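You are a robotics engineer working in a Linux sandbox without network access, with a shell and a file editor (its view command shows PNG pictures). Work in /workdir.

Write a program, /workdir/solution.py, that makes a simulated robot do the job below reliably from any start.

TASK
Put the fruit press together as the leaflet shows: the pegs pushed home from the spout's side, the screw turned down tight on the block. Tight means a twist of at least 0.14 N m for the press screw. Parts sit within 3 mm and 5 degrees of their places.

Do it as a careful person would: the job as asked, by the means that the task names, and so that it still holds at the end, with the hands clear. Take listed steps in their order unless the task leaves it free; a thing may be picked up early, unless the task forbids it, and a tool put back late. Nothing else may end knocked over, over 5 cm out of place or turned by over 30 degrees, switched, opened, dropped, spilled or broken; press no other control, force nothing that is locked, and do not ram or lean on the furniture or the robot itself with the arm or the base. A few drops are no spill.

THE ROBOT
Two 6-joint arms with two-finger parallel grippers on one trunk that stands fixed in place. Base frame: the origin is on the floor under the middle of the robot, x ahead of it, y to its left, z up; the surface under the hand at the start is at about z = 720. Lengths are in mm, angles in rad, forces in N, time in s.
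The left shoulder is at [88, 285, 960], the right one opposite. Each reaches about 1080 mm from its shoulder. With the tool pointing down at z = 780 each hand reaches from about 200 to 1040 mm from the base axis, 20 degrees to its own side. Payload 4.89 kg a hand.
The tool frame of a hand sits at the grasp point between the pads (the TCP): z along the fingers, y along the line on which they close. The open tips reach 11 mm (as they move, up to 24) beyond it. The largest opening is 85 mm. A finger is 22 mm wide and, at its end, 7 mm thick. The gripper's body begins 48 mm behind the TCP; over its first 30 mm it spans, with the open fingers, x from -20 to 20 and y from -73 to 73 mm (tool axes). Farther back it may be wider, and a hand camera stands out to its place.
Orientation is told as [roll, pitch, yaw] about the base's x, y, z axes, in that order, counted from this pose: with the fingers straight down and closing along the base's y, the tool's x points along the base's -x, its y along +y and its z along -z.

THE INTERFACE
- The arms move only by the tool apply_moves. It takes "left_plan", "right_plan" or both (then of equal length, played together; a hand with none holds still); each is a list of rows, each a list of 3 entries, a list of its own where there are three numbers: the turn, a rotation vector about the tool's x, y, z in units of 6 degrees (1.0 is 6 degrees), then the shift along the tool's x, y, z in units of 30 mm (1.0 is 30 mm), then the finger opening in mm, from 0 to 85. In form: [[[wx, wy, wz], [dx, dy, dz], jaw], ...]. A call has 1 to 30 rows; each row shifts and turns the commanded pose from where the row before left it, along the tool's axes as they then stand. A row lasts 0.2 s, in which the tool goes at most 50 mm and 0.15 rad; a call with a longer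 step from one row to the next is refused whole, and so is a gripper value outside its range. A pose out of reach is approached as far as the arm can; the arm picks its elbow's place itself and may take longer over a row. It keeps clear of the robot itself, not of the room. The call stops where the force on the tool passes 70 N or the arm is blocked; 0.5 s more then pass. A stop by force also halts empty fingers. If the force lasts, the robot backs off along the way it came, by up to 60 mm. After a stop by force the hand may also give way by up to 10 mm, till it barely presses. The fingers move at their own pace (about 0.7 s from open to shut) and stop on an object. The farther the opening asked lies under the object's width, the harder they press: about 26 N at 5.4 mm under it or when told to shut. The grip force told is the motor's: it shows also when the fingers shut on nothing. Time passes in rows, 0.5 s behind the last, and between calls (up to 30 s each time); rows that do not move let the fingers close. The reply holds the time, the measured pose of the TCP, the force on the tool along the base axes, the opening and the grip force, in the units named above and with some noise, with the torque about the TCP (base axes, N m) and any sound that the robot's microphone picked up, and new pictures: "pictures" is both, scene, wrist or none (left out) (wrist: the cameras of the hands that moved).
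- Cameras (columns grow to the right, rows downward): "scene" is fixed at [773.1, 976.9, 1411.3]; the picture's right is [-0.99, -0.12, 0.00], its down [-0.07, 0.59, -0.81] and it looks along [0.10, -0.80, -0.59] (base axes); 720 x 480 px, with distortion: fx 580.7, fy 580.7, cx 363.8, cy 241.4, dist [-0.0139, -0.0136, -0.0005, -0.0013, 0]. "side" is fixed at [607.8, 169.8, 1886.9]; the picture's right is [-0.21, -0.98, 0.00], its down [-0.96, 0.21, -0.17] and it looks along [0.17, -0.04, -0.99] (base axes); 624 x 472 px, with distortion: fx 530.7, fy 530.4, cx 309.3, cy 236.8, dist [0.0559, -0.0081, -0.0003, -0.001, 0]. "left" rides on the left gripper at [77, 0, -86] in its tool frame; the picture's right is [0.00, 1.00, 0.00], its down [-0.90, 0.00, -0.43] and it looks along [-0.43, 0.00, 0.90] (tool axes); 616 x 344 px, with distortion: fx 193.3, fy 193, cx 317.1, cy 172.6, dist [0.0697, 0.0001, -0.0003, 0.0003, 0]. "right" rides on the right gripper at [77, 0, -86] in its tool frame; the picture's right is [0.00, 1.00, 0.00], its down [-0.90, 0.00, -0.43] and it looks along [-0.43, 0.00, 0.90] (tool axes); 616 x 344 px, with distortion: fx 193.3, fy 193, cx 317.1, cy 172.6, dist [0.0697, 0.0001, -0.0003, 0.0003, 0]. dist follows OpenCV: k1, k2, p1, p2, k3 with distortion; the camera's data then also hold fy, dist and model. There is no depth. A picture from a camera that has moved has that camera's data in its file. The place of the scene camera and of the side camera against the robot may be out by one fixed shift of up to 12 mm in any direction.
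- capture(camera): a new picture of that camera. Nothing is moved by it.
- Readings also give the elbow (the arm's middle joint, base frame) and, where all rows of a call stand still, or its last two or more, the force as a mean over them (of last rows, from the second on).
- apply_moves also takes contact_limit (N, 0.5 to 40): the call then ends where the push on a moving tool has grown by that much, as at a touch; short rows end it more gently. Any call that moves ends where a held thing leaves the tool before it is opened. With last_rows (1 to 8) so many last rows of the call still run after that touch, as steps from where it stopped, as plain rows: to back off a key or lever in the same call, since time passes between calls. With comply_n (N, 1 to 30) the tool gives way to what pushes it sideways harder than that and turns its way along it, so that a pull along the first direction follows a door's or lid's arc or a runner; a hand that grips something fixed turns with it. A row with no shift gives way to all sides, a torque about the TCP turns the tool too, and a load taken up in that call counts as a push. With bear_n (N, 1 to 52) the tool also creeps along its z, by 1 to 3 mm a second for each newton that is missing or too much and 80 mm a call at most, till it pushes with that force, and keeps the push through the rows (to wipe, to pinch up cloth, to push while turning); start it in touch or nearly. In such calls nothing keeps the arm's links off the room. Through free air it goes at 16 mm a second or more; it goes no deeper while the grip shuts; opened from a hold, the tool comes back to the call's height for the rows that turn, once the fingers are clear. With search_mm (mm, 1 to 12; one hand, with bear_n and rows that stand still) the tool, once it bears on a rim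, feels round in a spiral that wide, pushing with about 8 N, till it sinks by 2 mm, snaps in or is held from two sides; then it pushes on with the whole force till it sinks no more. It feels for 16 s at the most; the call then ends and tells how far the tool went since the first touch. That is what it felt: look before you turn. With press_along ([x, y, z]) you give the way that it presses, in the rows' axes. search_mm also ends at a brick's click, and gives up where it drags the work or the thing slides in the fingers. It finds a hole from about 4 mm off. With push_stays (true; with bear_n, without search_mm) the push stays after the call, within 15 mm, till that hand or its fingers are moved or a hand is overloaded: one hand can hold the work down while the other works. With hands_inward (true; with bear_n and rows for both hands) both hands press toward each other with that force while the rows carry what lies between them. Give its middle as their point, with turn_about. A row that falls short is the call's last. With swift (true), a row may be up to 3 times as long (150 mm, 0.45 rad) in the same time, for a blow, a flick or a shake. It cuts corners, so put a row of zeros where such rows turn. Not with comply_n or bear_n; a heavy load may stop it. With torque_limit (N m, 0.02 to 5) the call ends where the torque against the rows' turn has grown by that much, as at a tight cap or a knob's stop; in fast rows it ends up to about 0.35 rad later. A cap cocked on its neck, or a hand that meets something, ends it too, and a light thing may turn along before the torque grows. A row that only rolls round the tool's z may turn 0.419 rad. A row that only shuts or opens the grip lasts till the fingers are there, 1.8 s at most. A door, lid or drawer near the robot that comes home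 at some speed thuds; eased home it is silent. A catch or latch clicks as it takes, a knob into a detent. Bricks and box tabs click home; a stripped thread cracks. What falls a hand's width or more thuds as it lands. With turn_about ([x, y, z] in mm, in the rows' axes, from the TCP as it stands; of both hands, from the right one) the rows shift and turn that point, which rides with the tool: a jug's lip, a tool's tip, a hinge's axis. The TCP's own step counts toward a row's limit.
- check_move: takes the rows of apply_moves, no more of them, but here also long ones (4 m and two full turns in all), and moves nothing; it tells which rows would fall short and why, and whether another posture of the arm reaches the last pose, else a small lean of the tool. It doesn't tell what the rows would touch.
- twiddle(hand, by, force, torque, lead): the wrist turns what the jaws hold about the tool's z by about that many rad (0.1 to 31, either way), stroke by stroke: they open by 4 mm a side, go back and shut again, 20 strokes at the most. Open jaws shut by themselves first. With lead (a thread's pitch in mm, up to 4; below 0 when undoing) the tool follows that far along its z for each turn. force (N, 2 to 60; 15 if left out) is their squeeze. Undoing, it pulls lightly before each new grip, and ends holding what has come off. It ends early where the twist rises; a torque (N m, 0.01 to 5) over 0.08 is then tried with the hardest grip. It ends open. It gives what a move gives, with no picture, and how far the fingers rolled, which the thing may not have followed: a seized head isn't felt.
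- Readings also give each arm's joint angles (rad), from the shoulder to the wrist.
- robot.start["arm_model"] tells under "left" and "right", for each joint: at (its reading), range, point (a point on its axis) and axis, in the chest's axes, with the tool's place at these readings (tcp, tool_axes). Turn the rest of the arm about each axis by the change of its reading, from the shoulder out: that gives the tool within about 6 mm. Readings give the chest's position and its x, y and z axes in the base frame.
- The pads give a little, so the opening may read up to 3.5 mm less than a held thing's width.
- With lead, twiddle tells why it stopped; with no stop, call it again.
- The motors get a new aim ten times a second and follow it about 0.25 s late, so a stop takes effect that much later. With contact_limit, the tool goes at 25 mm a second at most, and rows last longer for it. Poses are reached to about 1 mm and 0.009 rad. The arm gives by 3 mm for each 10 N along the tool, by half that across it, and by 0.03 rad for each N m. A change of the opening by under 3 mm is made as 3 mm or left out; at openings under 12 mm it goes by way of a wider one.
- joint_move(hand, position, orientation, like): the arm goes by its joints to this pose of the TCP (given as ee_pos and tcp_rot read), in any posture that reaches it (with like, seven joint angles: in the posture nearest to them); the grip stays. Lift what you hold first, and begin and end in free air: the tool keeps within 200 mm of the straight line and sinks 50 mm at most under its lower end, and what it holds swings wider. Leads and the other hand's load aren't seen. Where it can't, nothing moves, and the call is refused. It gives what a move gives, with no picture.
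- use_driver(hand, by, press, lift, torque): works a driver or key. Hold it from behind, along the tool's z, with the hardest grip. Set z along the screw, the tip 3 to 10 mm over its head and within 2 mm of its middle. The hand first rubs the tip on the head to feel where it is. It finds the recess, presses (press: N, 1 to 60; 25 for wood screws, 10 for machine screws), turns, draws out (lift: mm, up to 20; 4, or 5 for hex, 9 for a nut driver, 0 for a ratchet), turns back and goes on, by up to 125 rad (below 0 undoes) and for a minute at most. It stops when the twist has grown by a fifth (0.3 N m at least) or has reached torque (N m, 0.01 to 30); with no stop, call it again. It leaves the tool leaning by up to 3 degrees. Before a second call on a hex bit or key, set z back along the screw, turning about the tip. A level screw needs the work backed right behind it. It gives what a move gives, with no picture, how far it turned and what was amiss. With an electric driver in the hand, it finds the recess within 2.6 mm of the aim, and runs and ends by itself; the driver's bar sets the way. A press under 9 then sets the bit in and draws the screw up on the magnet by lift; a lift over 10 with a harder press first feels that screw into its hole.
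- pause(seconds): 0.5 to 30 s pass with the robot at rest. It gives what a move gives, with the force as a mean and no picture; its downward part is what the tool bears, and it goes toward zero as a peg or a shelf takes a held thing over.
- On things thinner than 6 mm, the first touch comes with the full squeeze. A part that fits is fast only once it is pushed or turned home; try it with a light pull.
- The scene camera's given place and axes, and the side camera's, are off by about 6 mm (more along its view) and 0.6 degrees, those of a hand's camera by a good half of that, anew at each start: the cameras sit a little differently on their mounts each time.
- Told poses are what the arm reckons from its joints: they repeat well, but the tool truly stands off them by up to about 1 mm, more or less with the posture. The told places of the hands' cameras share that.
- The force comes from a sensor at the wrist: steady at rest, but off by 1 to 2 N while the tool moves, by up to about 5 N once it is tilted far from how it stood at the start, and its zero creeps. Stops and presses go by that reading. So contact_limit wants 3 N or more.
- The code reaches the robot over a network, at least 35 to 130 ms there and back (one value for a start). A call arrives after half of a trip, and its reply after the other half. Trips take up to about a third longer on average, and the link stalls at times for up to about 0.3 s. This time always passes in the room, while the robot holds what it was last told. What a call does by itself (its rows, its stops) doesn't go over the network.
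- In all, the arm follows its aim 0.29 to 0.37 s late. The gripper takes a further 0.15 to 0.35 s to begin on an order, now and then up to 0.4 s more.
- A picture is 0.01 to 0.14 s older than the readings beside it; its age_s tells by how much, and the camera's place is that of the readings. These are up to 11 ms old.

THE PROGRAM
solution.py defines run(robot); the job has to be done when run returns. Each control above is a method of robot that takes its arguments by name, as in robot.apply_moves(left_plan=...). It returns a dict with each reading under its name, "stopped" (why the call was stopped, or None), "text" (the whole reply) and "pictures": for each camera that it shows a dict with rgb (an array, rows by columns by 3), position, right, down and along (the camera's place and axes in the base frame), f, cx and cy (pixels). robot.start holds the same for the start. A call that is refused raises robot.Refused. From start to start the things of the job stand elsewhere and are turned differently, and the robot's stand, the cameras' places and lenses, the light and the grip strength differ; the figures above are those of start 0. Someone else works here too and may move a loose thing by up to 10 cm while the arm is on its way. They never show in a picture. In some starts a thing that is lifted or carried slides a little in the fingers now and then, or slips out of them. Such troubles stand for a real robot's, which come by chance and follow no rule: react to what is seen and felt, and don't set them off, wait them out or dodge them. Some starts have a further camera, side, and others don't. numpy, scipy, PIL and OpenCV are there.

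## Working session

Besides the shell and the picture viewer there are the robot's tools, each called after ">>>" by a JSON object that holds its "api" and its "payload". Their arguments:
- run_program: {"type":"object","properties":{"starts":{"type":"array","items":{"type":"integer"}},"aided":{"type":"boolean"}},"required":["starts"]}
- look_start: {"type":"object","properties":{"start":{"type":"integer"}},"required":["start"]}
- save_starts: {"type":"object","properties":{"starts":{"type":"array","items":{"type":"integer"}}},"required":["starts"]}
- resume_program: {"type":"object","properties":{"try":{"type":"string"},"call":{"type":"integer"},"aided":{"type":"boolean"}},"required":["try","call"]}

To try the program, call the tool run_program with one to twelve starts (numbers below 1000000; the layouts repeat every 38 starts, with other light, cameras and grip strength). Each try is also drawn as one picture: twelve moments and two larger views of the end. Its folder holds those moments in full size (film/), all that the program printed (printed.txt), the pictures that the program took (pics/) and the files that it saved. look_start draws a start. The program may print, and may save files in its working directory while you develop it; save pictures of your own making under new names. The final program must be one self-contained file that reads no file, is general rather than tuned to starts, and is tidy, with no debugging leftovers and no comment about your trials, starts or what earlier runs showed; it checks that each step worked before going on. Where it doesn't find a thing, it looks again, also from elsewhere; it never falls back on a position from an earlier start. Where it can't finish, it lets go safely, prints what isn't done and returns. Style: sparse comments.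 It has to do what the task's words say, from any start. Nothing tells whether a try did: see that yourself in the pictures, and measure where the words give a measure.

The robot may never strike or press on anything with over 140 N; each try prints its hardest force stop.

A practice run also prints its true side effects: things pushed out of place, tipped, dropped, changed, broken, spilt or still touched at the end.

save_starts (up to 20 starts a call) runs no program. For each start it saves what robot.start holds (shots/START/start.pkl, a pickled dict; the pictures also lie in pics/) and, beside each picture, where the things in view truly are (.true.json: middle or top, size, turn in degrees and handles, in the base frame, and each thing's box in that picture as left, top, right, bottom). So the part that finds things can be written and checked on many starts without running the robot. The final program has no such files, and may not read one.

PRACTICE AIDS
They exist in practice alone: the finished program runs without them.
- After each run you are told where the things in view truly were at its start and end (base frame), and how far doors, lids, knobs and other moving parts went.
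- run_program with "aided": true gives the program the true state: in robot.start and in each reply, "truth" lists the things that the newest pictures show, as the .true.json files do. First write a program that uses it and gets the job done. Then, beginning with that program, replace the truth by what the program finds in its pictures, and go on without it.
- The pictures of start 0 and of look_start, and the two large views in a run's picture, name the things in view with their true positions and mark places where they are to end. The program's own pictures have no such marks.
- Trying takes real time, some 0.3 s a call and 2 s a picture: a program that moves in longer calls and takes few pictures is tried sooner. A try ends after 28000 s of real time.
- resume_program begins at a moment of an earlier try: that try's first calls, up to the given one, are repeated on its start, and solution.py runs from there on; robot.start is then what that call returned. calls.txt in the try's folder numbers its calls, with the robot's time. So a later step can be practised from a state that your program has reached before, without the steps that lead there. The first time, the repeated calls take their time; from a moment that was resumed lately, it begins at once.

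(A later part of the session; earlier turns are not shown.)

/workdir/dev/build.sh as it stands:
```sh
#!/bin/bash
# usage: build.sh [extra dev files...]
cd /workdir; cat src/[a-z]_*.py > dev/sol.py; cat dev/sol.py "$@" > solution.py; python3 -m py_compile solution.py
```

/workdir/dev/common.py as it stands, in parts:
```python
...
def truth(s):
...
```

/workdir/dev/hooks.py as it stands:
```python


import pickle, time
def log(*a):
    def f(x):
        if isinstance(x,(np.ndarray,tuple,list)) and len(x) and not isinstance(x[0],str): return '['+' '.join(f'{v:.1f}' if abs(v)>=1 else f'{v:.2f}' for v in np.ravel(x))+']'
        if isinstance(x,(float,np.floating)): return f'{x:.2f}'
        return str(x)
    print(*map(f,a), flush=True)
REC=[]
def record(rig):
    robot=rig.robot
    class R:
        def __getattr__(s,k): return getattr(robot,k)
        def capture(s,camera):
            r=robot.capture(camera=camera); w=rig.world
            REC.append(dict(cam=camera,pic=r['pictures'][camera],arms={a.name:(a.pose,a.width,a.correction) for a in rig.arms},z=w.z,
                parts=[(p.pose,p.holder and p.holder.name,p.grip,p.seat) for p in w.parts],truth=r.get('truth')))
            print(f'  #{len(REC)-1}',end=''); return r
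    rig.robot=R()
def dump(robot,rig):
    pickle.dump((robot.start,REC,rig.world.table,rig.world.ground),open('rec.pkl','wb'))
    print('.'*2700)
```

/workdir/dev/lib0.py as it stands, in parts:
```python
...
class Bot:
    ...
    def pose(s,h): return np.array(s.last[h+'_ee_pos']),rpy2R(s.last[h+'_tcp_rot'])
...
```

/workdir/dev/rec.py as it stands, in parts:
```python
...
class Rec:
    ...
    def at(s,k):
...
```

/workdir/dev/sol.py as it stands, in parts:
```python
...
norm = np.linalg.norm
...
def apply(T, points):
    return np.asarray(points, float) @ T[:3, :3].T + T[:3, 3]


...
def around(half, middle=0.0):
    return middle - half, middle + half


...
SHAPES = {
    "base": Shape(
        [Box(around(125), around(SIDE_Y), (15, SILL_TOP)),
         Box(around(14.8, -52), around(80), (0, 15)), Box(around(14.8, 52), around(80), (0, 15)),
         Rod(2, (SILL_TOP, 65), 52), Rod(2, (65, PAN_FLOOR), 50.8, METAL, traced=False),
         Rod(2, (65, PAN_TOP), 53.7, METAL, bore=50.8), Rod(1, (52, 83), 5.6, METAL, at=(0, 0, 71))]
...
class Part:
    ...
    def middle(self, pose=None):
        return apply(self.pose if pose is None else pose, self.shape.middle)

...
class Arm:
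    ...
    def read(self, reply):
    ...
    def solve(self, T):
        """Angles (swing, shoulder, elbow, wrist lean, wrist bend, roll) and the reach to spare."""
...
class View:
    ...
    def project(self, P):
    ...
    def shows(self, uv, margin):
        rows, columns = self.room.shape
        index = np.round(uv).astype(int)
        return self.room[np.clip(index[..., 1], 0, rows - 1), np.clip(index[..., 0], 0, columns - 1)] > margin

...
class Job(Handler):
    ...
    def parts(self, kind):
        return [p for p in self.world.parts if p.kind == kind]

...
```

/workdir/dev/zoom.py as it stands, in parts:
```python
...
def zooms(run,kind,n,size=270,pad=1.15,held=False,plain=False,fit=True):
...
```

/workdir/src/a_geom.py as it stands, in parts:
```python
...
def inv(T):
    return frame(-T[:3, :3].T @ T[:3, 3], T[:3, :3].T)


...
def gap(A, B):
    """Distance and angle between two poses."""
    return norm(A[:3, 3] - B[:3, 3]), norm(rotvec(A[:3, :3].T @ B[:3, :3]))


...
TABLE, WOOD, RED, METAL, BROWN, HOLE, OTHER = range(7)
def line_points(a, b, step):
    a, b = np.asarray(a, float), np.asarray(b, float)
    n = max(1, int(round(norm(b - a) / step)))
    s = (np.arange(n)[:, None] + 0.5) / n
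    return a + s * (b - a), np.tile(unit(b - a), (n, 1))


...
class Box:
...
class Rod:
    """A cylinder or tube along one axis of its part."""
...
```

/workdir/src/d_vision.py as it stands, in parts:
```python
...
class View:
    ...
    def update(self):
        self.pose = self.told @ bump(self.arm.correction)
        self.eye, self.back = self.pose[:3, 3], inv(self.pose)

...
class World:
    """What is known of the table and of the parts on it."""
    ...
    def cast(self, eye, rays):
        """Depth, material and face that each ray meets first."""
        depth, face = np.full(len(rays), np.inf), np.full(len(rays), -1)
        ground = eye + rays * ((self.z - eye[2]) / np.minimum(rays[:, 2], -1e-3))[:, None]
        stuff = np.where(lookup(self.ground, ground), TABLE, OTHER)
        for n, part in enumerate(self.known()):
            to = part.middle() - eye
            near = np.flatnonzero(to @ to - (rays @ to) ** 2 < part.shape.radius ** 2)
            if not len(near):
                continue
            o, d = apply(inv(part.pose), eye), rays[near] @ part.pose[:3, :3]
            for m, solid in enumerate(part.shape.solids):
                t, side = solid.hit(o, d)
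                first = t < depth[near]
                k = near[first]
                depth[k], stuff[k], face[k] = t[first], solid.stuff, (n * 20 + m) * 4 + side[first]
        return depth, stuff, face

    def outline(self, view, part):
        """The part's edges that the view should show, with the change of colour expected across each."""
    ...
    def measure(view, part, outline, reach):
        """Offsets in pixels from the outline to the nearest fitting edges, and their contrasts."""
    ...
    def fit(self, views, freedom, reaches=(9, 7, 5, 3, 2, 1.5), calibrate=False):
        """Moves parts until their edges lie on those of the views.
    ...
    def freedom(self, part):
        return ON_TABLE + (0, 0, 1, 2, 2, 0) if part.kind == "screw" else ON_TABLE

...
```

View /workdir/dev/v/a.png

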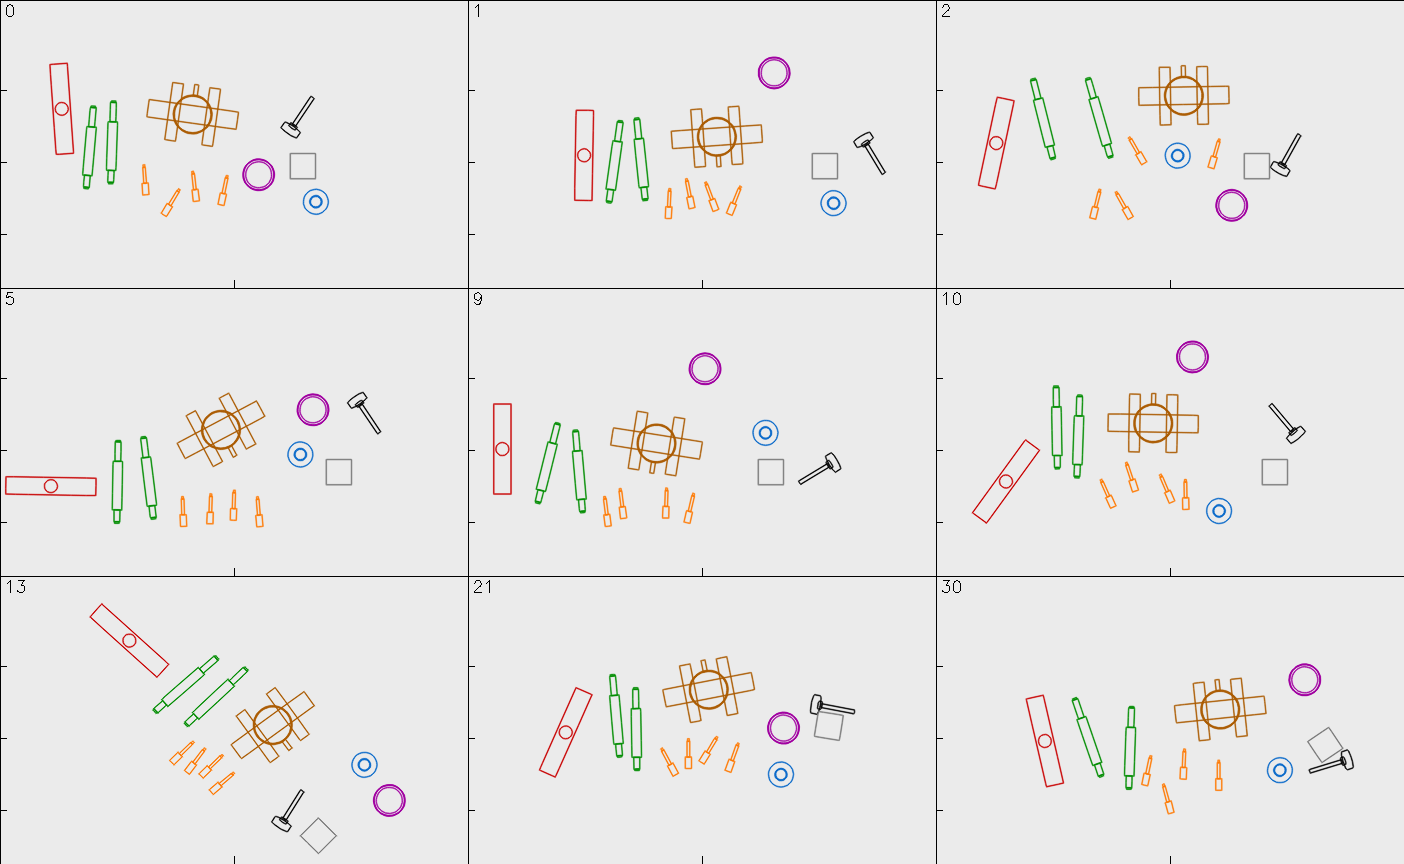

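View /workdir/runs/011_start5/film.png

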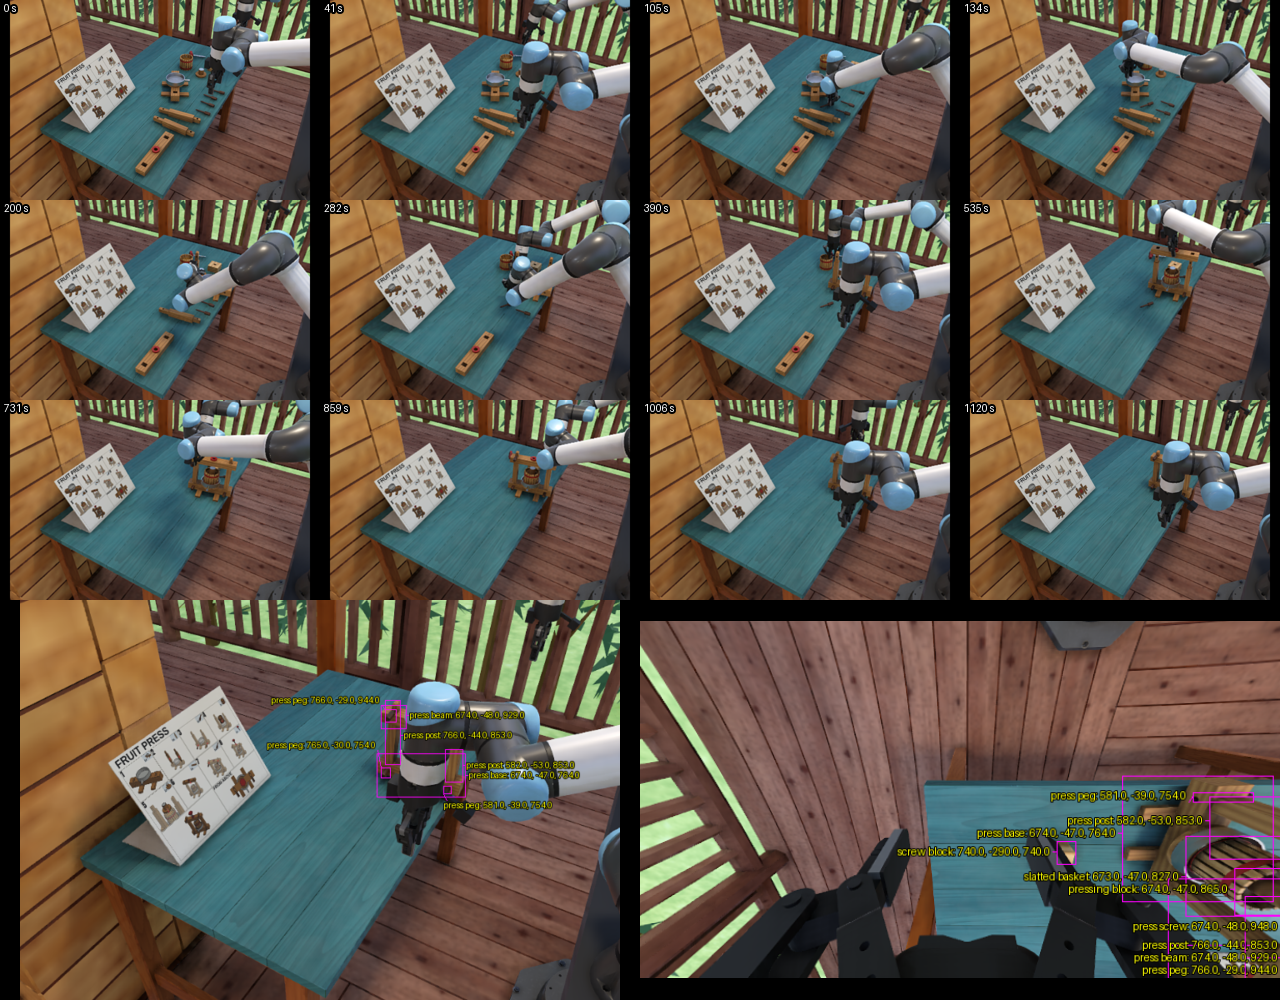

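```bash
cd /workdir && grep -v '^   s \|pull\|probe' runs/011_start5/printed.txt | cut -c1-170 | sed -n 22,150p
```

```text
detect peg 0.91
detect peg 0.86
site [675.0 -50.0 720.4] 10.00 peg peg
aside peg [647.8 2.2 728.7] [732.0 136.0 729.0]
take peg left 40.59 [-25.5 45.3 88.3 90.0 90.0 23.1]
  #14  confirm peg 0.75 0.00 0.91 15.38
  closed 16.80 [0.50 0.30 0.40] [0.67 0.64 -0.64]
  lifted 16.80 [0.90 0.60 -0.50] [-0.08 0.12 -0.02]
  #15  in hand peg [-4.1 -0.01 4.5] [0.01 -0.67 -0.01] 1.00 12.32
  #16  in hand peg [-3.4 -0.14 3.5] [0.04 -0.85 0.01] 1.00 12.32
   stop: stopped in row 10 (left hand): the force on the tool changed by as much as was asked; the commanded pose now l
  down 4.72 [0.40 0.20 0.60]
  #17  confirm peg 0.40 0.00 0.89 15.71
aside peg [628.1 -67.1 728.7] [660.0 -224.0 729.0]
take peg left 40.77 [-31.5 48.5 81.7 90.0 90.0 36.4]
  #18  confirm peg 0.95 0.00 0.88 15.45
  closed 16.80 [0.90 0.20 0.30] [0.61 0.21 -0.64]
  lifted 16.80 [0.50 -0.70 -0.80] [0.11 0.06 -0.04]
  #19  in hand peg [-4.8 -0.09 4.1] [0.02 -0.82 0.05] 1.00 12.32
  #20  in hand peg [-4.8 -0.06 4.3] [0.01 -1.1 0.08] 1.00 12.32
   stop: stopped in row 9 (left hand): the force on the tool changed by as much as was asked; the commanded pose now li
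  down 4.89 [0.40 0.60 1.0]
  #21  confirm peg 1.43 0.00 0.96 15.71
take base left 46.37 [-13.5 64.8 37.5 90.0 90.0 -3.5]
  #22  confirm base 0.12 0.00 0.91 47.32
  closed 4.10 [0.30 -0.20 0.60] [0.07 -0.10 -0.07]
  lifted 4.10 [0.10 -0.30 -6.8] [0.36 -0.07 -0.03]
  #23  in hand base [-0.41 0.71 1.1] [-0.70 0.06 0.07] 0.82 41.99
  #24  in hand base [0.00 0.16 0.17] [-0.21 -0.17 -0.04] 0.85 37.46
   stop: stopped in row 10 (left hand): the force on the tool changed by as much as was asked; the commanded pose now l
  down 4.75 [-0.30 0.00 -5.6]
  #25  confirm base 0.20 0.00 0.90 43.98
take post left 37.60 [2.8 54.9 64.9 120.0 91.8 -3.1]
  #26  confirm post 0.15 0.00 0.96 29.11
  closed 25.90 [0.50 1.0 1.0] [0.21 0.10 0.85]
  lifted 25.90 [1.3 0.10 -0.90] [0.03 0.10 -0.09]
  #27  in hand post [-0.88 0.03 0.25] [0.10 0.54 -0.02] 1.00 15.85
  #28  in hand post [-0.94 -0.06 0.57] [-0.01 0.47 -0.04] 0.95 14.21
  line up [0.04 0.52 0.00] 9.34 0.62 [0.89 18.7]
  #29  in hand post [-1.4 -0.08 2.0] [-0.05 1.2 -0.08] 0.95 14.49
  line up [0.07 0.38 0.00] 1.29 0.48 [0.92 19.3]
  #30  in hand post [-1.3 -0.05 2.3] [0.01 1.2 -0.06] 0.95 14.51
  line up [-0.18 -0.27 0.00] 0.84 0.43 [0.94 19.1]
  post in 30 0.54 [1.6 0.80 0.80] [0.08 -0.11 -0.01] [0.07 0.26 30.5]
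  post in 15 1.26 [2.5 0.50 1.5] [0.05 -0.15 -0.02] [-0.53 -0.14 13.9]
  post in 4 0.53 [0.40 1.1 -0.20] [0.06 -0.10 0.07] [0.47 -0.24 4.1]
  post in -3 2.68 [0.30 1.1 5.3] [0.16 -0.09 0.01] [0.17 -0.04 -0.33]
  #31  post [-0.04 2.2 0.25] [1.9 0.02 0.86] [1.0 4.0]
take post left 38.62 [-2.3 57.8 59.1 119.7 85.4 8.0]
  #32  confirm post 0.11 0.00 0.96 29.52
  closed 25.90 [1.2 0.60 0.70] [-0.00 0.12 -0.55]
  lifted 25.90 [1.0 0.50 -1.1] [-0.01 0.08 -0.07]
  #33  in hand post [-0.69 0.11 0.62] [0.03 1.2 0.10] 1.00 16.71
  #34  in hand post [-0.85 0.01 2.3] [-0.00 1.4 0.12] 1.00 17.20
  line up [0.32 0.76 0.00] 9.06 0.38 [0.91 17.8]
  #35  in hand post [-0.85 0.06 2.0] [0.03 1.4 0.07] 0.99 16.85
  line up [0.02 0.10 0.00] 0.62 0.38 [0.90 19.1]
  post in 30 1.71 [1.2 -1.0 0.60] [-0.34 -0.03 -0.06] [-0.76 0.33 31.5]
  post in 15 0.76 [-0.10 -1.7 1.8] [-0.18 -0.03 0.04] [-0.26 -0.07 14.3]
  post in 4 0.78 [-0.30 0.30 0.20] [0.00 -0.04 0.09] [0.34 0.03 3.3]
  post in -3 2.75 [0.00 0.90 7.5] [-0.01 0.12 0.00] [-0.16 0.53 -0.31]
  #36  post [0.63 0.30 -0.47] [1.3 -0.04 0.88] [1.0 5.2]
take peg left 33.22 [-24.0 40.4 111.5 69.4 97.9 20.2]
  #37  confirm peg 2.61 0.01 0.91 14.34
  closed 16.80 [-0.40 0.00 0.20] [0.34 0.16 -0.89]
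  lifted 16.80 [0.50 -0.20 -0.70] [0.02 0.04 0.06]
  #38  in hand peg [-3.0 -0.11 3.7] [0.09 0.82 0.21] 1.00 10.59
  backing [21.1 22.6 24.0 13.2 -1.0] [-0.90 0.00 -0.70] [-0.22 -0.19 0.53]
  #39  in hand peg [-1.9 -0.51 4.4] [0.33 3.6 0.45] 0.66 10.14
  line up [0.59 -1.9 0.00] 10.08 0.49 [0.68 21.1]
  #40  in hand peg [-2.9 -0.64 4.6] [0.35 1.6 0.61] 0.52 10.10
  line up [0.01 -1.2 0.00] 0.30 0.69 [0.66 21.8]
  #41  in hand peg [-0.51 0.06 1.8] [-0.01 2.6 0.02] 1.00 2.65
  peg at [-0.18 -2.1 -0.22]
  #42  peg at [-0.34 0.21 -0.33] [0.88 6.5]
take peg left 33.06 [-17.7 37.5 118.8 69.3 97.5 19.0]
  #43  confirm peg 1.35 0.01 0.84 14.34
  closed 16.80 [0.50 -0.40 0.00] [0.16 -0.08 -0.50]
  lifted 16.80 [-0.60 0.40 -1.0] [-0.05 -0.11 0.03]
  #44  in hand peg [-3.1 0.33 3.5] [-0.20 1.4 -0.41] 0.90 9.20
  backing [21.1 22.6 24.0 19.3 -1.0] [0.00 0.00 -0.10] [1.2 -1.5 -0.77]
  #45  in hand peg [-6.3 -0.01 7.5] [-0.01 -0.72 -0.09] 0.94 10.26
  line up [-1.3 0.80 0.00] 7.26 0.39 [0.71 29.6]
  #46  in hand peg [-3.9 -0.01 5.8] [-0.03 2.2 -0.16] 0.80 9.21
  line up [0.15 -0.03 0.00] 0.61 0.32 [0.72 30.5]
  #47  in hand peg [-1.1 0.01 0.47] [0.00 1.5 0.00] 1.00 2.45
  peg at [0.55 -1.4 -0.03]
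  #48  peg at [0.24 -1.0 -0.25] [0.88 5.7]
take basket right 47.98 [3.1 58.6 51.6 90.0 90.0 125.0]
  #49  confirm basket 0.52 0.07 0.94 12.82
  closed 8.40 [0.30 -1.3 0.90] [-0.05 -0.05 0.10]
  lifted 8.40 [0.40 0.20 -3.8] [-0.13 0.14 -0.01]
  #50  in hand basket [-0.50 0.04 0.67] [0.26 0.36 -0.01] 0.92 13.57
  #51  in hand basket [-0.77 0.12 0.73] [-0.05 -0.06 -0.00] 0.90 13.58
  line up [-0.83 -0.15 0.00] 5.32 0.37 [0.94 28.8]
  #52  in hand basket [-0.84 -0.02 0.89] [0.08 -0.10 -0.00] 0.90 12.87
  line up [0.07 0.07 0.00] 0.58 0.31 [0.85 28.2]
  in basket 6 0.63 [-0.20 0.40 -3.3] [-0.15 0.05 0.00] [0.11 -0.48 5.6]
   stop: stopped in row 7 (right hand): the force on the tool changed by as much as was asked; the commanded pose now l
  in basket -4 4.13 [0.30 -0.40 -1.5] [0.02 0.09 0.00] [0.51 0.12 0.10]
  #53  at basket [-0.44 1.6 -0.81] [0.32 -0.67] [0.86 11.9]
take block right 39.44 [7.9 50.9 73.4 90.0 90.0 -90.2]
  #54  confirm block 1.40 0.03 0.95 14.49
  closed 33.60 [0.00 0.30 0.60] [0.13 0.22 -0.23]
  lifted 33.60 [-0.50 0.20 -0.80] [-0.02 -0.07 -0.02]
  #55  in hand block [1.2 0.49 -1.3] [-0.15 -2.9 -0.00] 0.77 15.77
  #56  in hand block [1.9 0.47 -0.56] [-0.30 5.6 0.05] 0.82 7.85
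  line up [0.54 1.3 0.00] 8.26 0.69 [0.66 29.7]
  #57  in hand block [0.47 0.46 0.93] [-0.25 4.9 0.02] 0.53 4.24
  line up [0.22 -0.18 0.00] 0.92 0.33 [0.64 29.7]
  #58  in hand block [0.25 0.42 1.2] [-0.14 4.7 0.01] 0.53 4.24
  line up [-0.20 0.31 0.00] 0.64 0.46 [0.65 29.9]
   stop: stopped in row 8 (right hand): the force on the tool changed by as much as was asked; the commanded pose now l
  in block 20 3.36 [-1.2 1.1 -0.50] [-0.15 -0.18 0.00] [0.14 -0.52 23.3]
  #59  at block [-0.27 1.6 22.7] [-0.39 -2.5] [0.08 5.7]
take beam left 46.46 [25.4 41.1 95.9 96.7 76.6 63.1]
  #60  confirm beam 0.18 0.00 0.98 36.09
  closed 48.00 [-0.40 1.3 1.7] [-0.01 0.17 -0.01]
  lifted 48.00 [0.60 0.80 -3.0] [-0.15 0.10 -0.05]
  #61  in hand beam [-0.91 -0.03 0.39] [0.21 0.30 -0.00] 0.84 29.82
  #62  in hand beam [-0.99 0.03 0.58] [0.00 0.50 -0.04] 0.82 27.58
  line up [-0.38 -2.0 0.00] 9.24 0.38 [0.71 2.6]
  #63  in hand beam [-0.95 0.01 0.66] [0.11 0.48 -0.01] 0.82 27.58
  line up [-0.13 -0.01 0.00] 0.39 0.40 [0.78 3.0]
  in beam 55 0.49 [1.0 0.30 -2.8] [-0.01 0.11 -0.05] [0.17 0.44 55.1]
  in beam 50 0.54 [0.80 0.60 -3.0] [-0.04 0.10 -0.03] [0.47 -0.16 49.8]
  in beam 40 0.61 [1.3 0.40 -2.2] [-0.02 0.13 -0.05] [-0.23 -0.56 40.1]
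  in beam 25 0.54 [0.60 0.50 -2.8] [-0.05 0.06 -0.04] [0.47 -0.16 25.2]
  in beam 10 0.72 [0.90 0.70 -2.0] [-0.07 0.08 -0.04] [0.47 -0.46 10.3]
```

```bash
cd /workdir/dev && python3 - <<'E'
from zoom import *
for t in truth(5): print({k:t[k] for k in t if k not in('box',)})
rows=[np.hstack([zooms('011_start5','peg',2,300,held=True,plain=True),zooms('011_start5','block',1,300,plain=True),zooms('011_start5','block',1,300,held=True,plain=True)]),
np.hstack([zooms('011_start5','screw',2,300,plain=True),zooms('011_start6','screw',2,300,plain=True)])]
r=Rec('011_start5'); ims=[]
for kind in ('screw','block'):
  p=[q for q in r.w.parts if q.kind==kind][0]; r.at(14); P=p.pose; c=[]
  for k in range(14):
    v=r.at(k); 
    if v.shows(v.project(p.middle(P)),8): c.append((norm(p.middle(P)-v.eye),k))
  for d,k in sorted(c)[:2]:
    v=r.at(k); uv=v.project(apply(P,p.shape.points)); m=(uv.min(0)+uv.max(0))/2; h=np.ptp(uv,axis=0).max()/2*1.2+4; sc=150/h
    M=np.array([[sc,0,150-m[0]*sc],[0,sc,150-m[1]*sc]]); ims.append(np.clip(1.4*cv2.warpAffine(r.R[k]['pic']['rgb'][:,:,::-1],M,(300,300),flags=cv2.INTER_CUBIC),0,255).astype(np.uint8))
rows.append(np.hstack(ims))
cv2.imwrite('v/a.png',np.vstack(rows))
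E
```

```text
{'name': 'press base', 'centre': [856.0, 37.0, 764.0], 'size': [250.0, 163.0, 89.0], 'yaw': -62.0, 'tilt': 0, 'foot_top_z': [720.0, 809.0]}
{'name': 'press post', 'centre': [724.0, 239.0, 738.0], 'size': [26.0, 36.0, 230.0], 'yaw': -83.0, 'tilt': 90, 'foot_top_z': [720.0, 756.0]}
{'name': 'press post', 'centre': [713.0, 325.0, 738.0], 'size': [26.0, 36.0, 230.0], 'yaw': -91.0, 'tilt': 90, 'foot_top_z': [720.0, 756.0]}
{'name': 'press peg', 'centre': [631.0, 143.0, 728.0], 'size': [17.0, 17.0, 83.0], 'yaw': -88.0, 'tilt': 90, 'foot_top_z': [720.0, 737.0]}
{'name': 'press peg', 'centre': [638.0, 67.0, 728.0], 'size': [17.0, 17.0, 83.0], 'yaw': -92.0, 'tilt': 90, 'foot_top_z': [720.0, 737.0]}
{'name': 'press peg', 'centre': [648.0, 2.0, 728.0], 'size': [17.0, 17.0, 83.0], 'yaw': -92.0, 'tilt': 90, 'foot_top_z': [720.0, 737.0]}
{'name': 'press peg', 'centre': [630.0, -67.0, 728.0], 'size': [17.0, 17.0, 83.0], 'yaw': -85.0, 'tilt': 90, 'foot_top_z': [720.0, 737.0]}
{'name': 'slatted basket', 'centre': [913.0, -218.0, 760.0], 'size': [85.0, 86.0, 80.0], 'yaw': 137.0, 'tilt': 0, 'foot_top_z': [720.0, 800.0]}
{'name': 'pressing block', 'centre': [789.0, -183.0, 743.0], 'size': [69.0, 69.0, 46.0], 'yaw': -179.0, 'tilt': 0, 'foot_top_z': [720.0, 766.0]}
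{'name': 'press beam', 'centre': [701.0, 510.0, 739.0], 'size': [250.0, 48.0, 38.0], 'yaw': -91.0, 'tilt': 0, 'foot_top_z': [720.0, 758.0]}
{'name': 'press screw', 'centre': [898.0, -369.0, 737.0], 'size': [50.0, 58.0, 118.0], 'yaw': -146.0, 'tilt': 80, 'foot_top_z': [701.0, 772.0]}
{'name': 'screw block', 'centre': [740.0, -290.0, 740.0], 'size': [70.0, 70.0, 40.0], 'yaw': -90.0, 'tilt': 0, 'foot_top_z': [720.0, 760.0]}
```

View /workdir/dev/v/a.png

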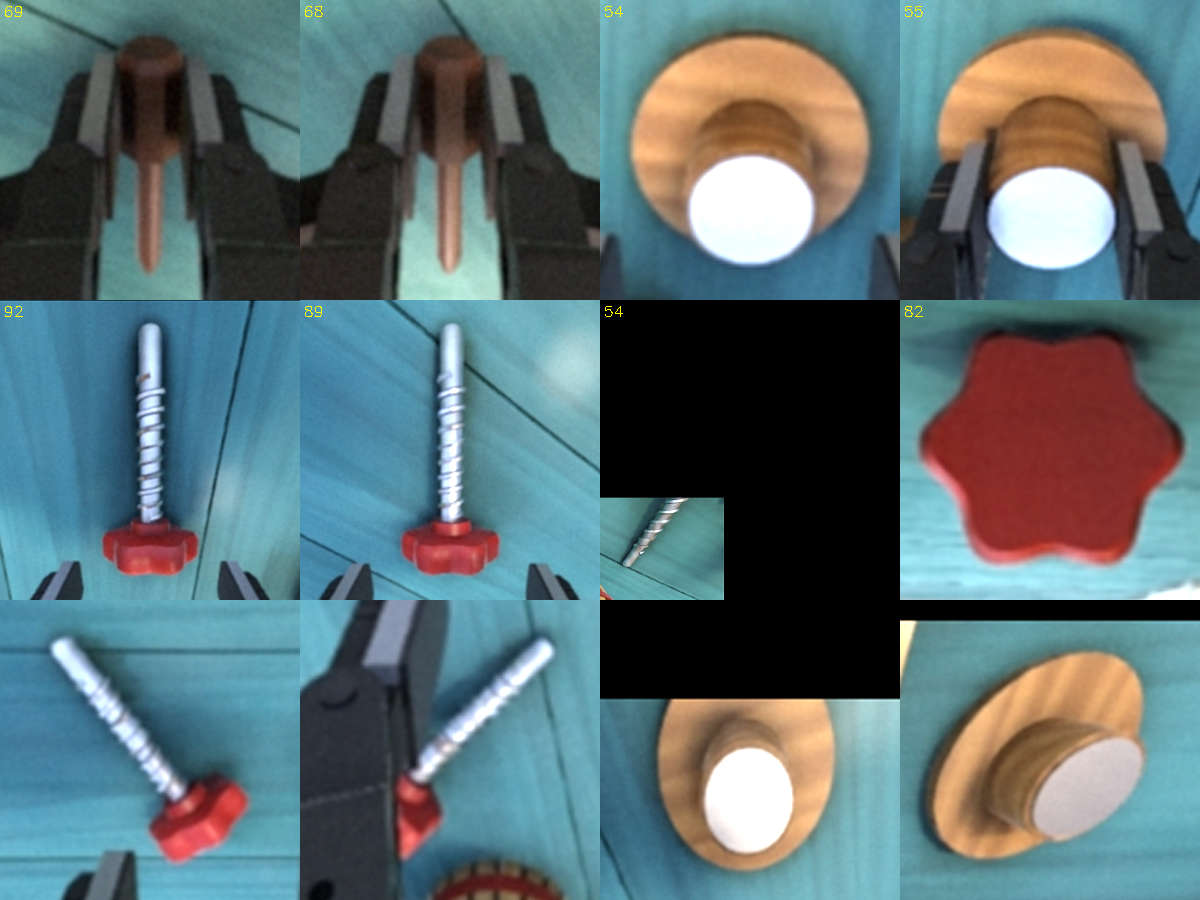

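```bash
cd /workdir && grep -A200 'take screw' runs/011_start5/printed.txt | cut -c1-200 | grep -v 'turn [1-5] [012]' | head -70
```

```text
take screw right 46.98 [-3.6 69.2 37.7 90.0 90.0 38.0]
  #89  confirm screw 1.96 0.02 0.50 21.13
  closed 57.60 [-0.90 0.50 0.50] [-0.68 0.22 0.26]
  lifted 57.60 [-0.50 -0.60 -1.8] [0.12 -0.11 -0.04]
  #90  in hand screw [-3.1 0.27 5.2] [0.01 -1.1 -0.22] 0.45 22.60
  #91  in hand screw [-0.66 0.65 0.81] [-0.05 1.2 0.30] 0.65 22.10
   stop: stopped in row 10 (right hand): the force on the tool changed by as much as was asked; the commanded pose now 
  down 4.02 [0.80 0.40 -1.9]
  #92  confirm screw 1.32 0.02 0.68 22.15
take screw right 32.74 [10.1 71.0 43.4 95.5 134.7 82.2]
  #93  confirm screw 0.84 0.02 0.60 16.00
  closed 58.10 [1.3 2.6 1.9] [0.45 0.48 -0.05]
  lifted 58.10 [0.50 2.3 -1.0] [-0.08 0.09 0.03]
  #94  in hand screw [-0.96 -0.10 1.6] [0.26 0.16 -0.21] 0.74 17.06
  #95  in hand screw [-0.41 0.61 0.61] [-0.24 0.54 0.12] 0.49 13.53
  line up [-0.64 -0.57 0.00] 7.10 0.47 [0.86 7.5]
  #96  in hand screw [-0.73 0.89 0.23] [-0.35 -0.00 0.18] 0.50 11.77
  line up [-0.06 -0.06 0.00] 0.71 0.26 [0.83 8.3]
  in screw 20 0.98 [-0.80 -1.1 -2.2] [0.16 -0.12 -0.17] [0.64 -0.64 19.7]
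  in screw 12 0.76 [-0.80 -0.60 -1.9] [0.07 -0.13 -0.15] [-0.56 0.46 12.3]
  in screw 4 0.56 [-0.40 -0.70 -1.4] [0.06 0.09 -0.20] [-0.06 0.06 4.6]
   stop: stopped in row 3 (right hand): the force on the tool changed by as much as was asked; the commanded pose now l
  in screw -4 8.55 [-0.50 -0.40 0.40] [0.04 0.10 -0.19] [0.04 -0.14 4.6]
  #97  at screw [0.32 -3.5 4.8] [-0.43 2.3] [0.32 11.0]
roll [20.5 30.1 60.1 89.9 90.2 79.1]
  #98 screw [-2.6 -1.1 16.4] [1.2 0.99] [0.44 9.5]
 grip 58.10 [0.60 0.00 -0.20] -0.01
  #99  turn 0 0 19.06 [0.07 -0.21 134.9] [1.6 0.20 3.8] 0.030 58.10 None None
  turn 0 1 -40.92 [0.17 -0.21 133.6] [-0.70 -0.20 2.2] 0.040 58.10 None None
  turn 0 2 -101.06 [0.37 -0.21 132.5] [-0.10 0.30 2.6] 0.050 58.10 None None
  turn 0 3 -160.86 [-0.03 -0.21 131.0] [-0.70 -1.1 2.1] 0.030 58.10 None None
 grip 57.60 [0.30 -0.10 0.00] 0.00
  turn 1 3 -160.99 [-0.33 0.19 123.2] [0.20 -0.40 2.8] 0.030 57.60 None None
 grip 57.60 [-0.30 0.20 -0.20] 0.00
  turn 2 3 -160.86 [-0.13 -0.41 115.4] [0.50 -0.60 2.5] 0.050 57.60 None None
 grip 57.60 [1.0 0.60 3.6] 0.01
  turn 3 3 -160.82 [-0.13 -0.41 107.7] [0.80 -1.7 3.3] 0.030 57.60 None None
 grip 57.60 [0.80 0.10 0.20] -0.01
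  turn 4 3 -160.62 [-0.73 -0.41 99.6] [1.7 0.30 3.4] 0.050 57.60 None None
 grip 57.60 [-0.10 0.20 -0.20] -0.02
  turn 5 3 -160.94 [-0.53 0.29 93.8] [0.10 1.5 3.2] 0.010 57.60 None None
 grip 57.60 [-0.70 0.00 -0.20] -0.01
  turn 6 0 19.18 [-0.33 -0.51 89.3] [-1.1 -0.10 4.0] 0.070 57.60 None None
  turn 6 1 -41.29 [-0.03 -0.61 88.1] [-2.2 -1.6 3.1] 0.050 57.60 None None
  turn 6 2 -100.96 [-0.53 -0.81 87.0] [-1.6 0.40 3.5] 0.040 57.60 None None
  turn 6 3 -160.76 [-0.53 0.09 85.6] [-2.0 1.3 1.3] 0.010 57.60 None None
 grip 57.60 [0.00 -0.10 0.20] 0.00
  turn 7 0 18.80 [-0.23 -0.81 83.7] [0.90 -0.20 3.4] 0.060 57.60 None None
  turn 7 1 -40.94 [0.07 -0.91 82.4] [0.60 -0.40 3.4] 0.280 57.60 None None
  turn 7 2 -44.72 [0.47 -0.81 82.8] [-0.10 0.10 1.1] -0.250 57.60 stopped in row 3 (right hand): the torque grew by the amount asked; the commanded pose is now the measured one None
  rest -0.220
  #101..................................................................................................................................................................................................
```

```bash
cd /workdir && python3 - <<'E'
import re
s=open('src/a_geom.py').read()
s+='''

class Prism(Rod):
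    """A rod with flat sides, which may taper; radii go to the middles of the sides at its two ends."""

    def __init__(self, axis, span, radii, sides, stuff):
        super().__init__(axis, span, max(radii) / np.cos(np.pi / sides), stuff)
        along, (u, v) = np.eye(3)[axis], np.eye(3)[self.across]
        a = (np.arange(sides)[:, None] + 0.5) * 2 * np.pi / sides
        ring = (np.cos(a) * u + np.sin(a) * v) / np.cos(np.pi / sides)
        self.ends = low, high = [along * s + ring * r for s, r in zip(span, radii)]
        self.normals = np.vstack([np.cross(np.roll(low, -1, 0) - low, high - low), -along, along])
        self.offsets = (self.normals * np.vstack([low, low[0], high[0]])).sum(1)

    def hit(self, o, d):
        rate = d @ self.normals.T
        t = (self.offsets - self.normals @ o) / np.where(np.abs(rate) < 1e-9, 1e-9, rate)
        near = np.where(rate < 0, t, -np.inf)
        first = near.max(1)
        return np.where((first < np.where(rate < 0, np.inf, t).min(1)) & (first > 0), first, np.inf), near.argmax(1)

    def edges(self, eye, step):
        low, high = self.ends
        for starts, stops in ((low, high), (low, np.roll(low, 1, 0)), (high, np.roll(high, 1, 0))):
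            for a, b in zip(starts, stops):
                yield line_points(a, b, step)
'''
open('src/a_geom.py','w').write(s)
s=open('src/d_vision.py').read()
s=s.replace("(n * 20 + m) * 4 + side[first]","(n * 20 + m) * 10 + side[first]")
open('src/d_vision.py','w').write(s)
E
dev/build.sh dev/hooks.py dev/t1.py
cat > dev/dimfit.py <<'E'
from rec import *
from scipy.optimize import least_squares
sol.log=lambda *a:None
def peg(p): return [Prism(0,(-32,-32+p['c']),(p['r']-p['c2'],p['r']),8,BROWN),Prism(0,(-32+p['c'],p['sh']),(p['r'],p['r']),8,BROWN),Rod(0,(p['sh'],p['cone']),p['rs'],BROWN),Prism(0,(p['cone'],p['tip']),(p['rs']*.97,p['rt']),8,BROWN)]
def screw(p): return [Prism(2,(0,2),(p['rt'],p['r0']*.97),8,METAL),Rod(2,(2,24),p['r0'],METAL),Rod(2,(24,p['h0']),p['r1'],METAL),Rod(2,(p['h0'],p['h1']),p['rh'],RED),Prism(2,(p['h1'],p['top']),(p['a'],p['a']),6,RED)]
def block(p): return [Rod(2,(0,p['d']),p['R']),Rod(2,(p['d'],p['h']),p['r']),Rod(2,(p['h']-.5,p['top']),p['rc'],METAL)]
def post(p): return [Box(around(p['a']),around(p['b']),(p['s0'],p['s1'])),Box(around(p['ta']),around(p['tb']),(p['c'],p['s0'])),Box(around(p['ta']),around(p['tb']),(p['s1'],p['L']-p['c'])),
   Box(around(p['ea']),around(p['eb']),(0,p['c'])),Box(around(p['ea']),around(p['eb']),(p['L']-p['c'],p['L'])),Rod(1,around(p['tb']+.05),p['rh'],HOLE,at=(0,0,p['h0'])),Rod(1,around(p['tb']+.05),p['rh'],HOLE,at=(0,0,p['h1']))]
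INIT=dict(peg=dict(c=2,c2=2,r=8.4,sh=0,cone=44,rs=3.8,tip=51,rt=1.5),screw=dict(rt=3.5,r0=5,r1=5.3,h0=94,h1=102,rh=10.7,top=118,a=24.5),
  block=dict(d=12,R=34.5,h=45.5,r=17,rc=15,top=46),post=dict(a=13,b=17.5,s0=37,s1=172,ta=8,tb=11,c=4,L=230,ea=6,eb=9,rh=4.5,h0=17,h1=206.2))
kind=sys.argv[1]; make=globals()[kind]; par=dict(INIT[kind]); names=list(par)
# groups of views of one resting part
G=[]
for run in ('011_start5','011_start6','011_start7','009_start4'):
    r=Rec(run); r.at(14)
    for i,p in enumerate(r.w.parts):
        if p.kind!=kind: continue
        vs=[]
        r.at(14); P0=p.pose
        for k in range(len(r.R)):
            e=r.R[k]['parts'][i]
            if k>=14 and (e[1] or e[3] or gap(e[0],P0)[0]>5): break
            r.at(14); cor={a.name:a.correction for a in r.rig.arms}
            v=r.at(k)
            for a in r.rig.arms: a.correction=cor[a.name]
            v.update()
            if v.shows(v.project(p.middle(P0)),5): vs.append((norm(v.eye-p.middle(P0)),k,v))
        vs=[v for d,k,v in sorted(vs,key=lambda e:e[0])[:6]]
        r.at(14); w=World(); w.z=r.w.z; w.table,w.ground=r.table,r.ground
        for a,b in zip(w.parts,r.w.parts): a.pose=b.pose
        G.append((w,w.parts[i],vs))
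sh=SHAPES[kind]
def setp(x): sh.solids=make(dict(zip(names,x))); sh.body=[s for s in sh.solids if s.stuff!=HOLE]
x=np.array([par[n] for n in names],float); x0=x.copy()
for it in range(5):
    setp(x); H=np.zeros((len(x),)*2); g=np.zeros(len(x)); res=[]
    for w,p,vs in G:
        w.fit(vs,{p:w.freedom(p)},(3,2,1.5))
        A=[];B=[];R=[];W=[]
        for v in vs:
            setp(x); o=w.outline(v,p)
            if o is None: continue
            off,con=w.measure(v,p,o,2); P,nrm=o[0],o[1]
            Wd=apply(p.pose,P); uv=v.project(Wd)
            Gm=np.stack([((v.project(Wd+.1*e)-uv)*nrm).sum(1)*10 for e in np.eye(3)],1)
            eye=apply(inv(p.pose),v.eye); step=np.clip(norm(p.middle()-v.eye)/65,1.6,6)
            J=[]
            base=sh.solids
            for j in range(len(x)):
                y=x.copy(); y[j]+=0.02; new=make(dict(zip(names,y))); d=np.zeros((len(P),3))
                for m,(s0,s1) in enumerate(zip(base,new)):
                    sel=o[4]==m
                    if not sel.any(): continue
                    e0=np.vstack([q for q,_ in s0.edges(eye,step)]); e1=np.vstack([q for q,_ in s1.edges(eye,step)])
                    D=cdist(P[sel],e0).argmin(1)
                    d[sel]=(e1[D]-e0[D]) if len(e0)==len(e1) else 0
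                J.append(((d@p.pose[:3,:3].T)*Gm).sum(1)/0.02)
            A.append(np.array(J).T); B.append(np.c_[Gm[:,:2],np.cross(Wd-p.middle(),Gm)[:,2]/100]); R.append(off)
            W.append(np.clip(con/12,0,1)*(con>3.5)*np.where(o[3],.35,1)/(1+(off/.6)**2))
        A,B,R,W=map(np.concatenate,(A,B,R,W)); res+=list(R[W>.15])
        K=np.linalg.solve(B.T@(B*W[:,None])+np.eye(3)*1e-2,(B*W[:,None]).T); A=A-B@(K@A); R=R-B@(K@R)
        H+=A.T@(A*W[:,None]); g+=A.T@(W*R)
    x=x+np.linalg.solve(H+np.eye(len(x))*4,g-4*(x-x0))
    print(it,len(res),round(np.sqrt(np.mean(np.square(res))),3),dict(zip(names,np.round(x,1).tolist())),flush=True)
E
cd dev; (python3 dimfit.py peg | tail -1; python3 dimfit.py block | tail -1) & (python3 dimfit.py screw | tail -1; python3 dimfit.py post | tail -1); wait
```

```text
4 1713 0.587 {'rt': 3.5, 'r0': 5.2, 'r1': 5.2, 'h0': 94.1, 'h1': 102.2, 'rh': 11.0, 'top': 117.4, 'a': 24.3}
4 6561 0.359 {'a': 13.0, 'b': 17.5, 's0': 37.0, 's1': 171.8, 'ta': 8.3, 'tb': 11.1, 'c': 3.8, 'L': 229.6, 'ea': 6.5, 'eb': 9.7, 'rh': 4.5, 'h0': 16.7, 'h1': 206.4}
4 8093 0.392 {'c': 2.8, 'c2': 2.2, 'r': 8.5, 'sh': -1.0, 'cone': 43.9, 'rs': 3.8, 'tip': 50.6, 'rt': 1.8}
4 2043 0.52 {'d': 11.6, 'R': 34.5, 'h': 45.0, 'r': 17.0, 'rc': 15.1, 'top': 45.6}
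```

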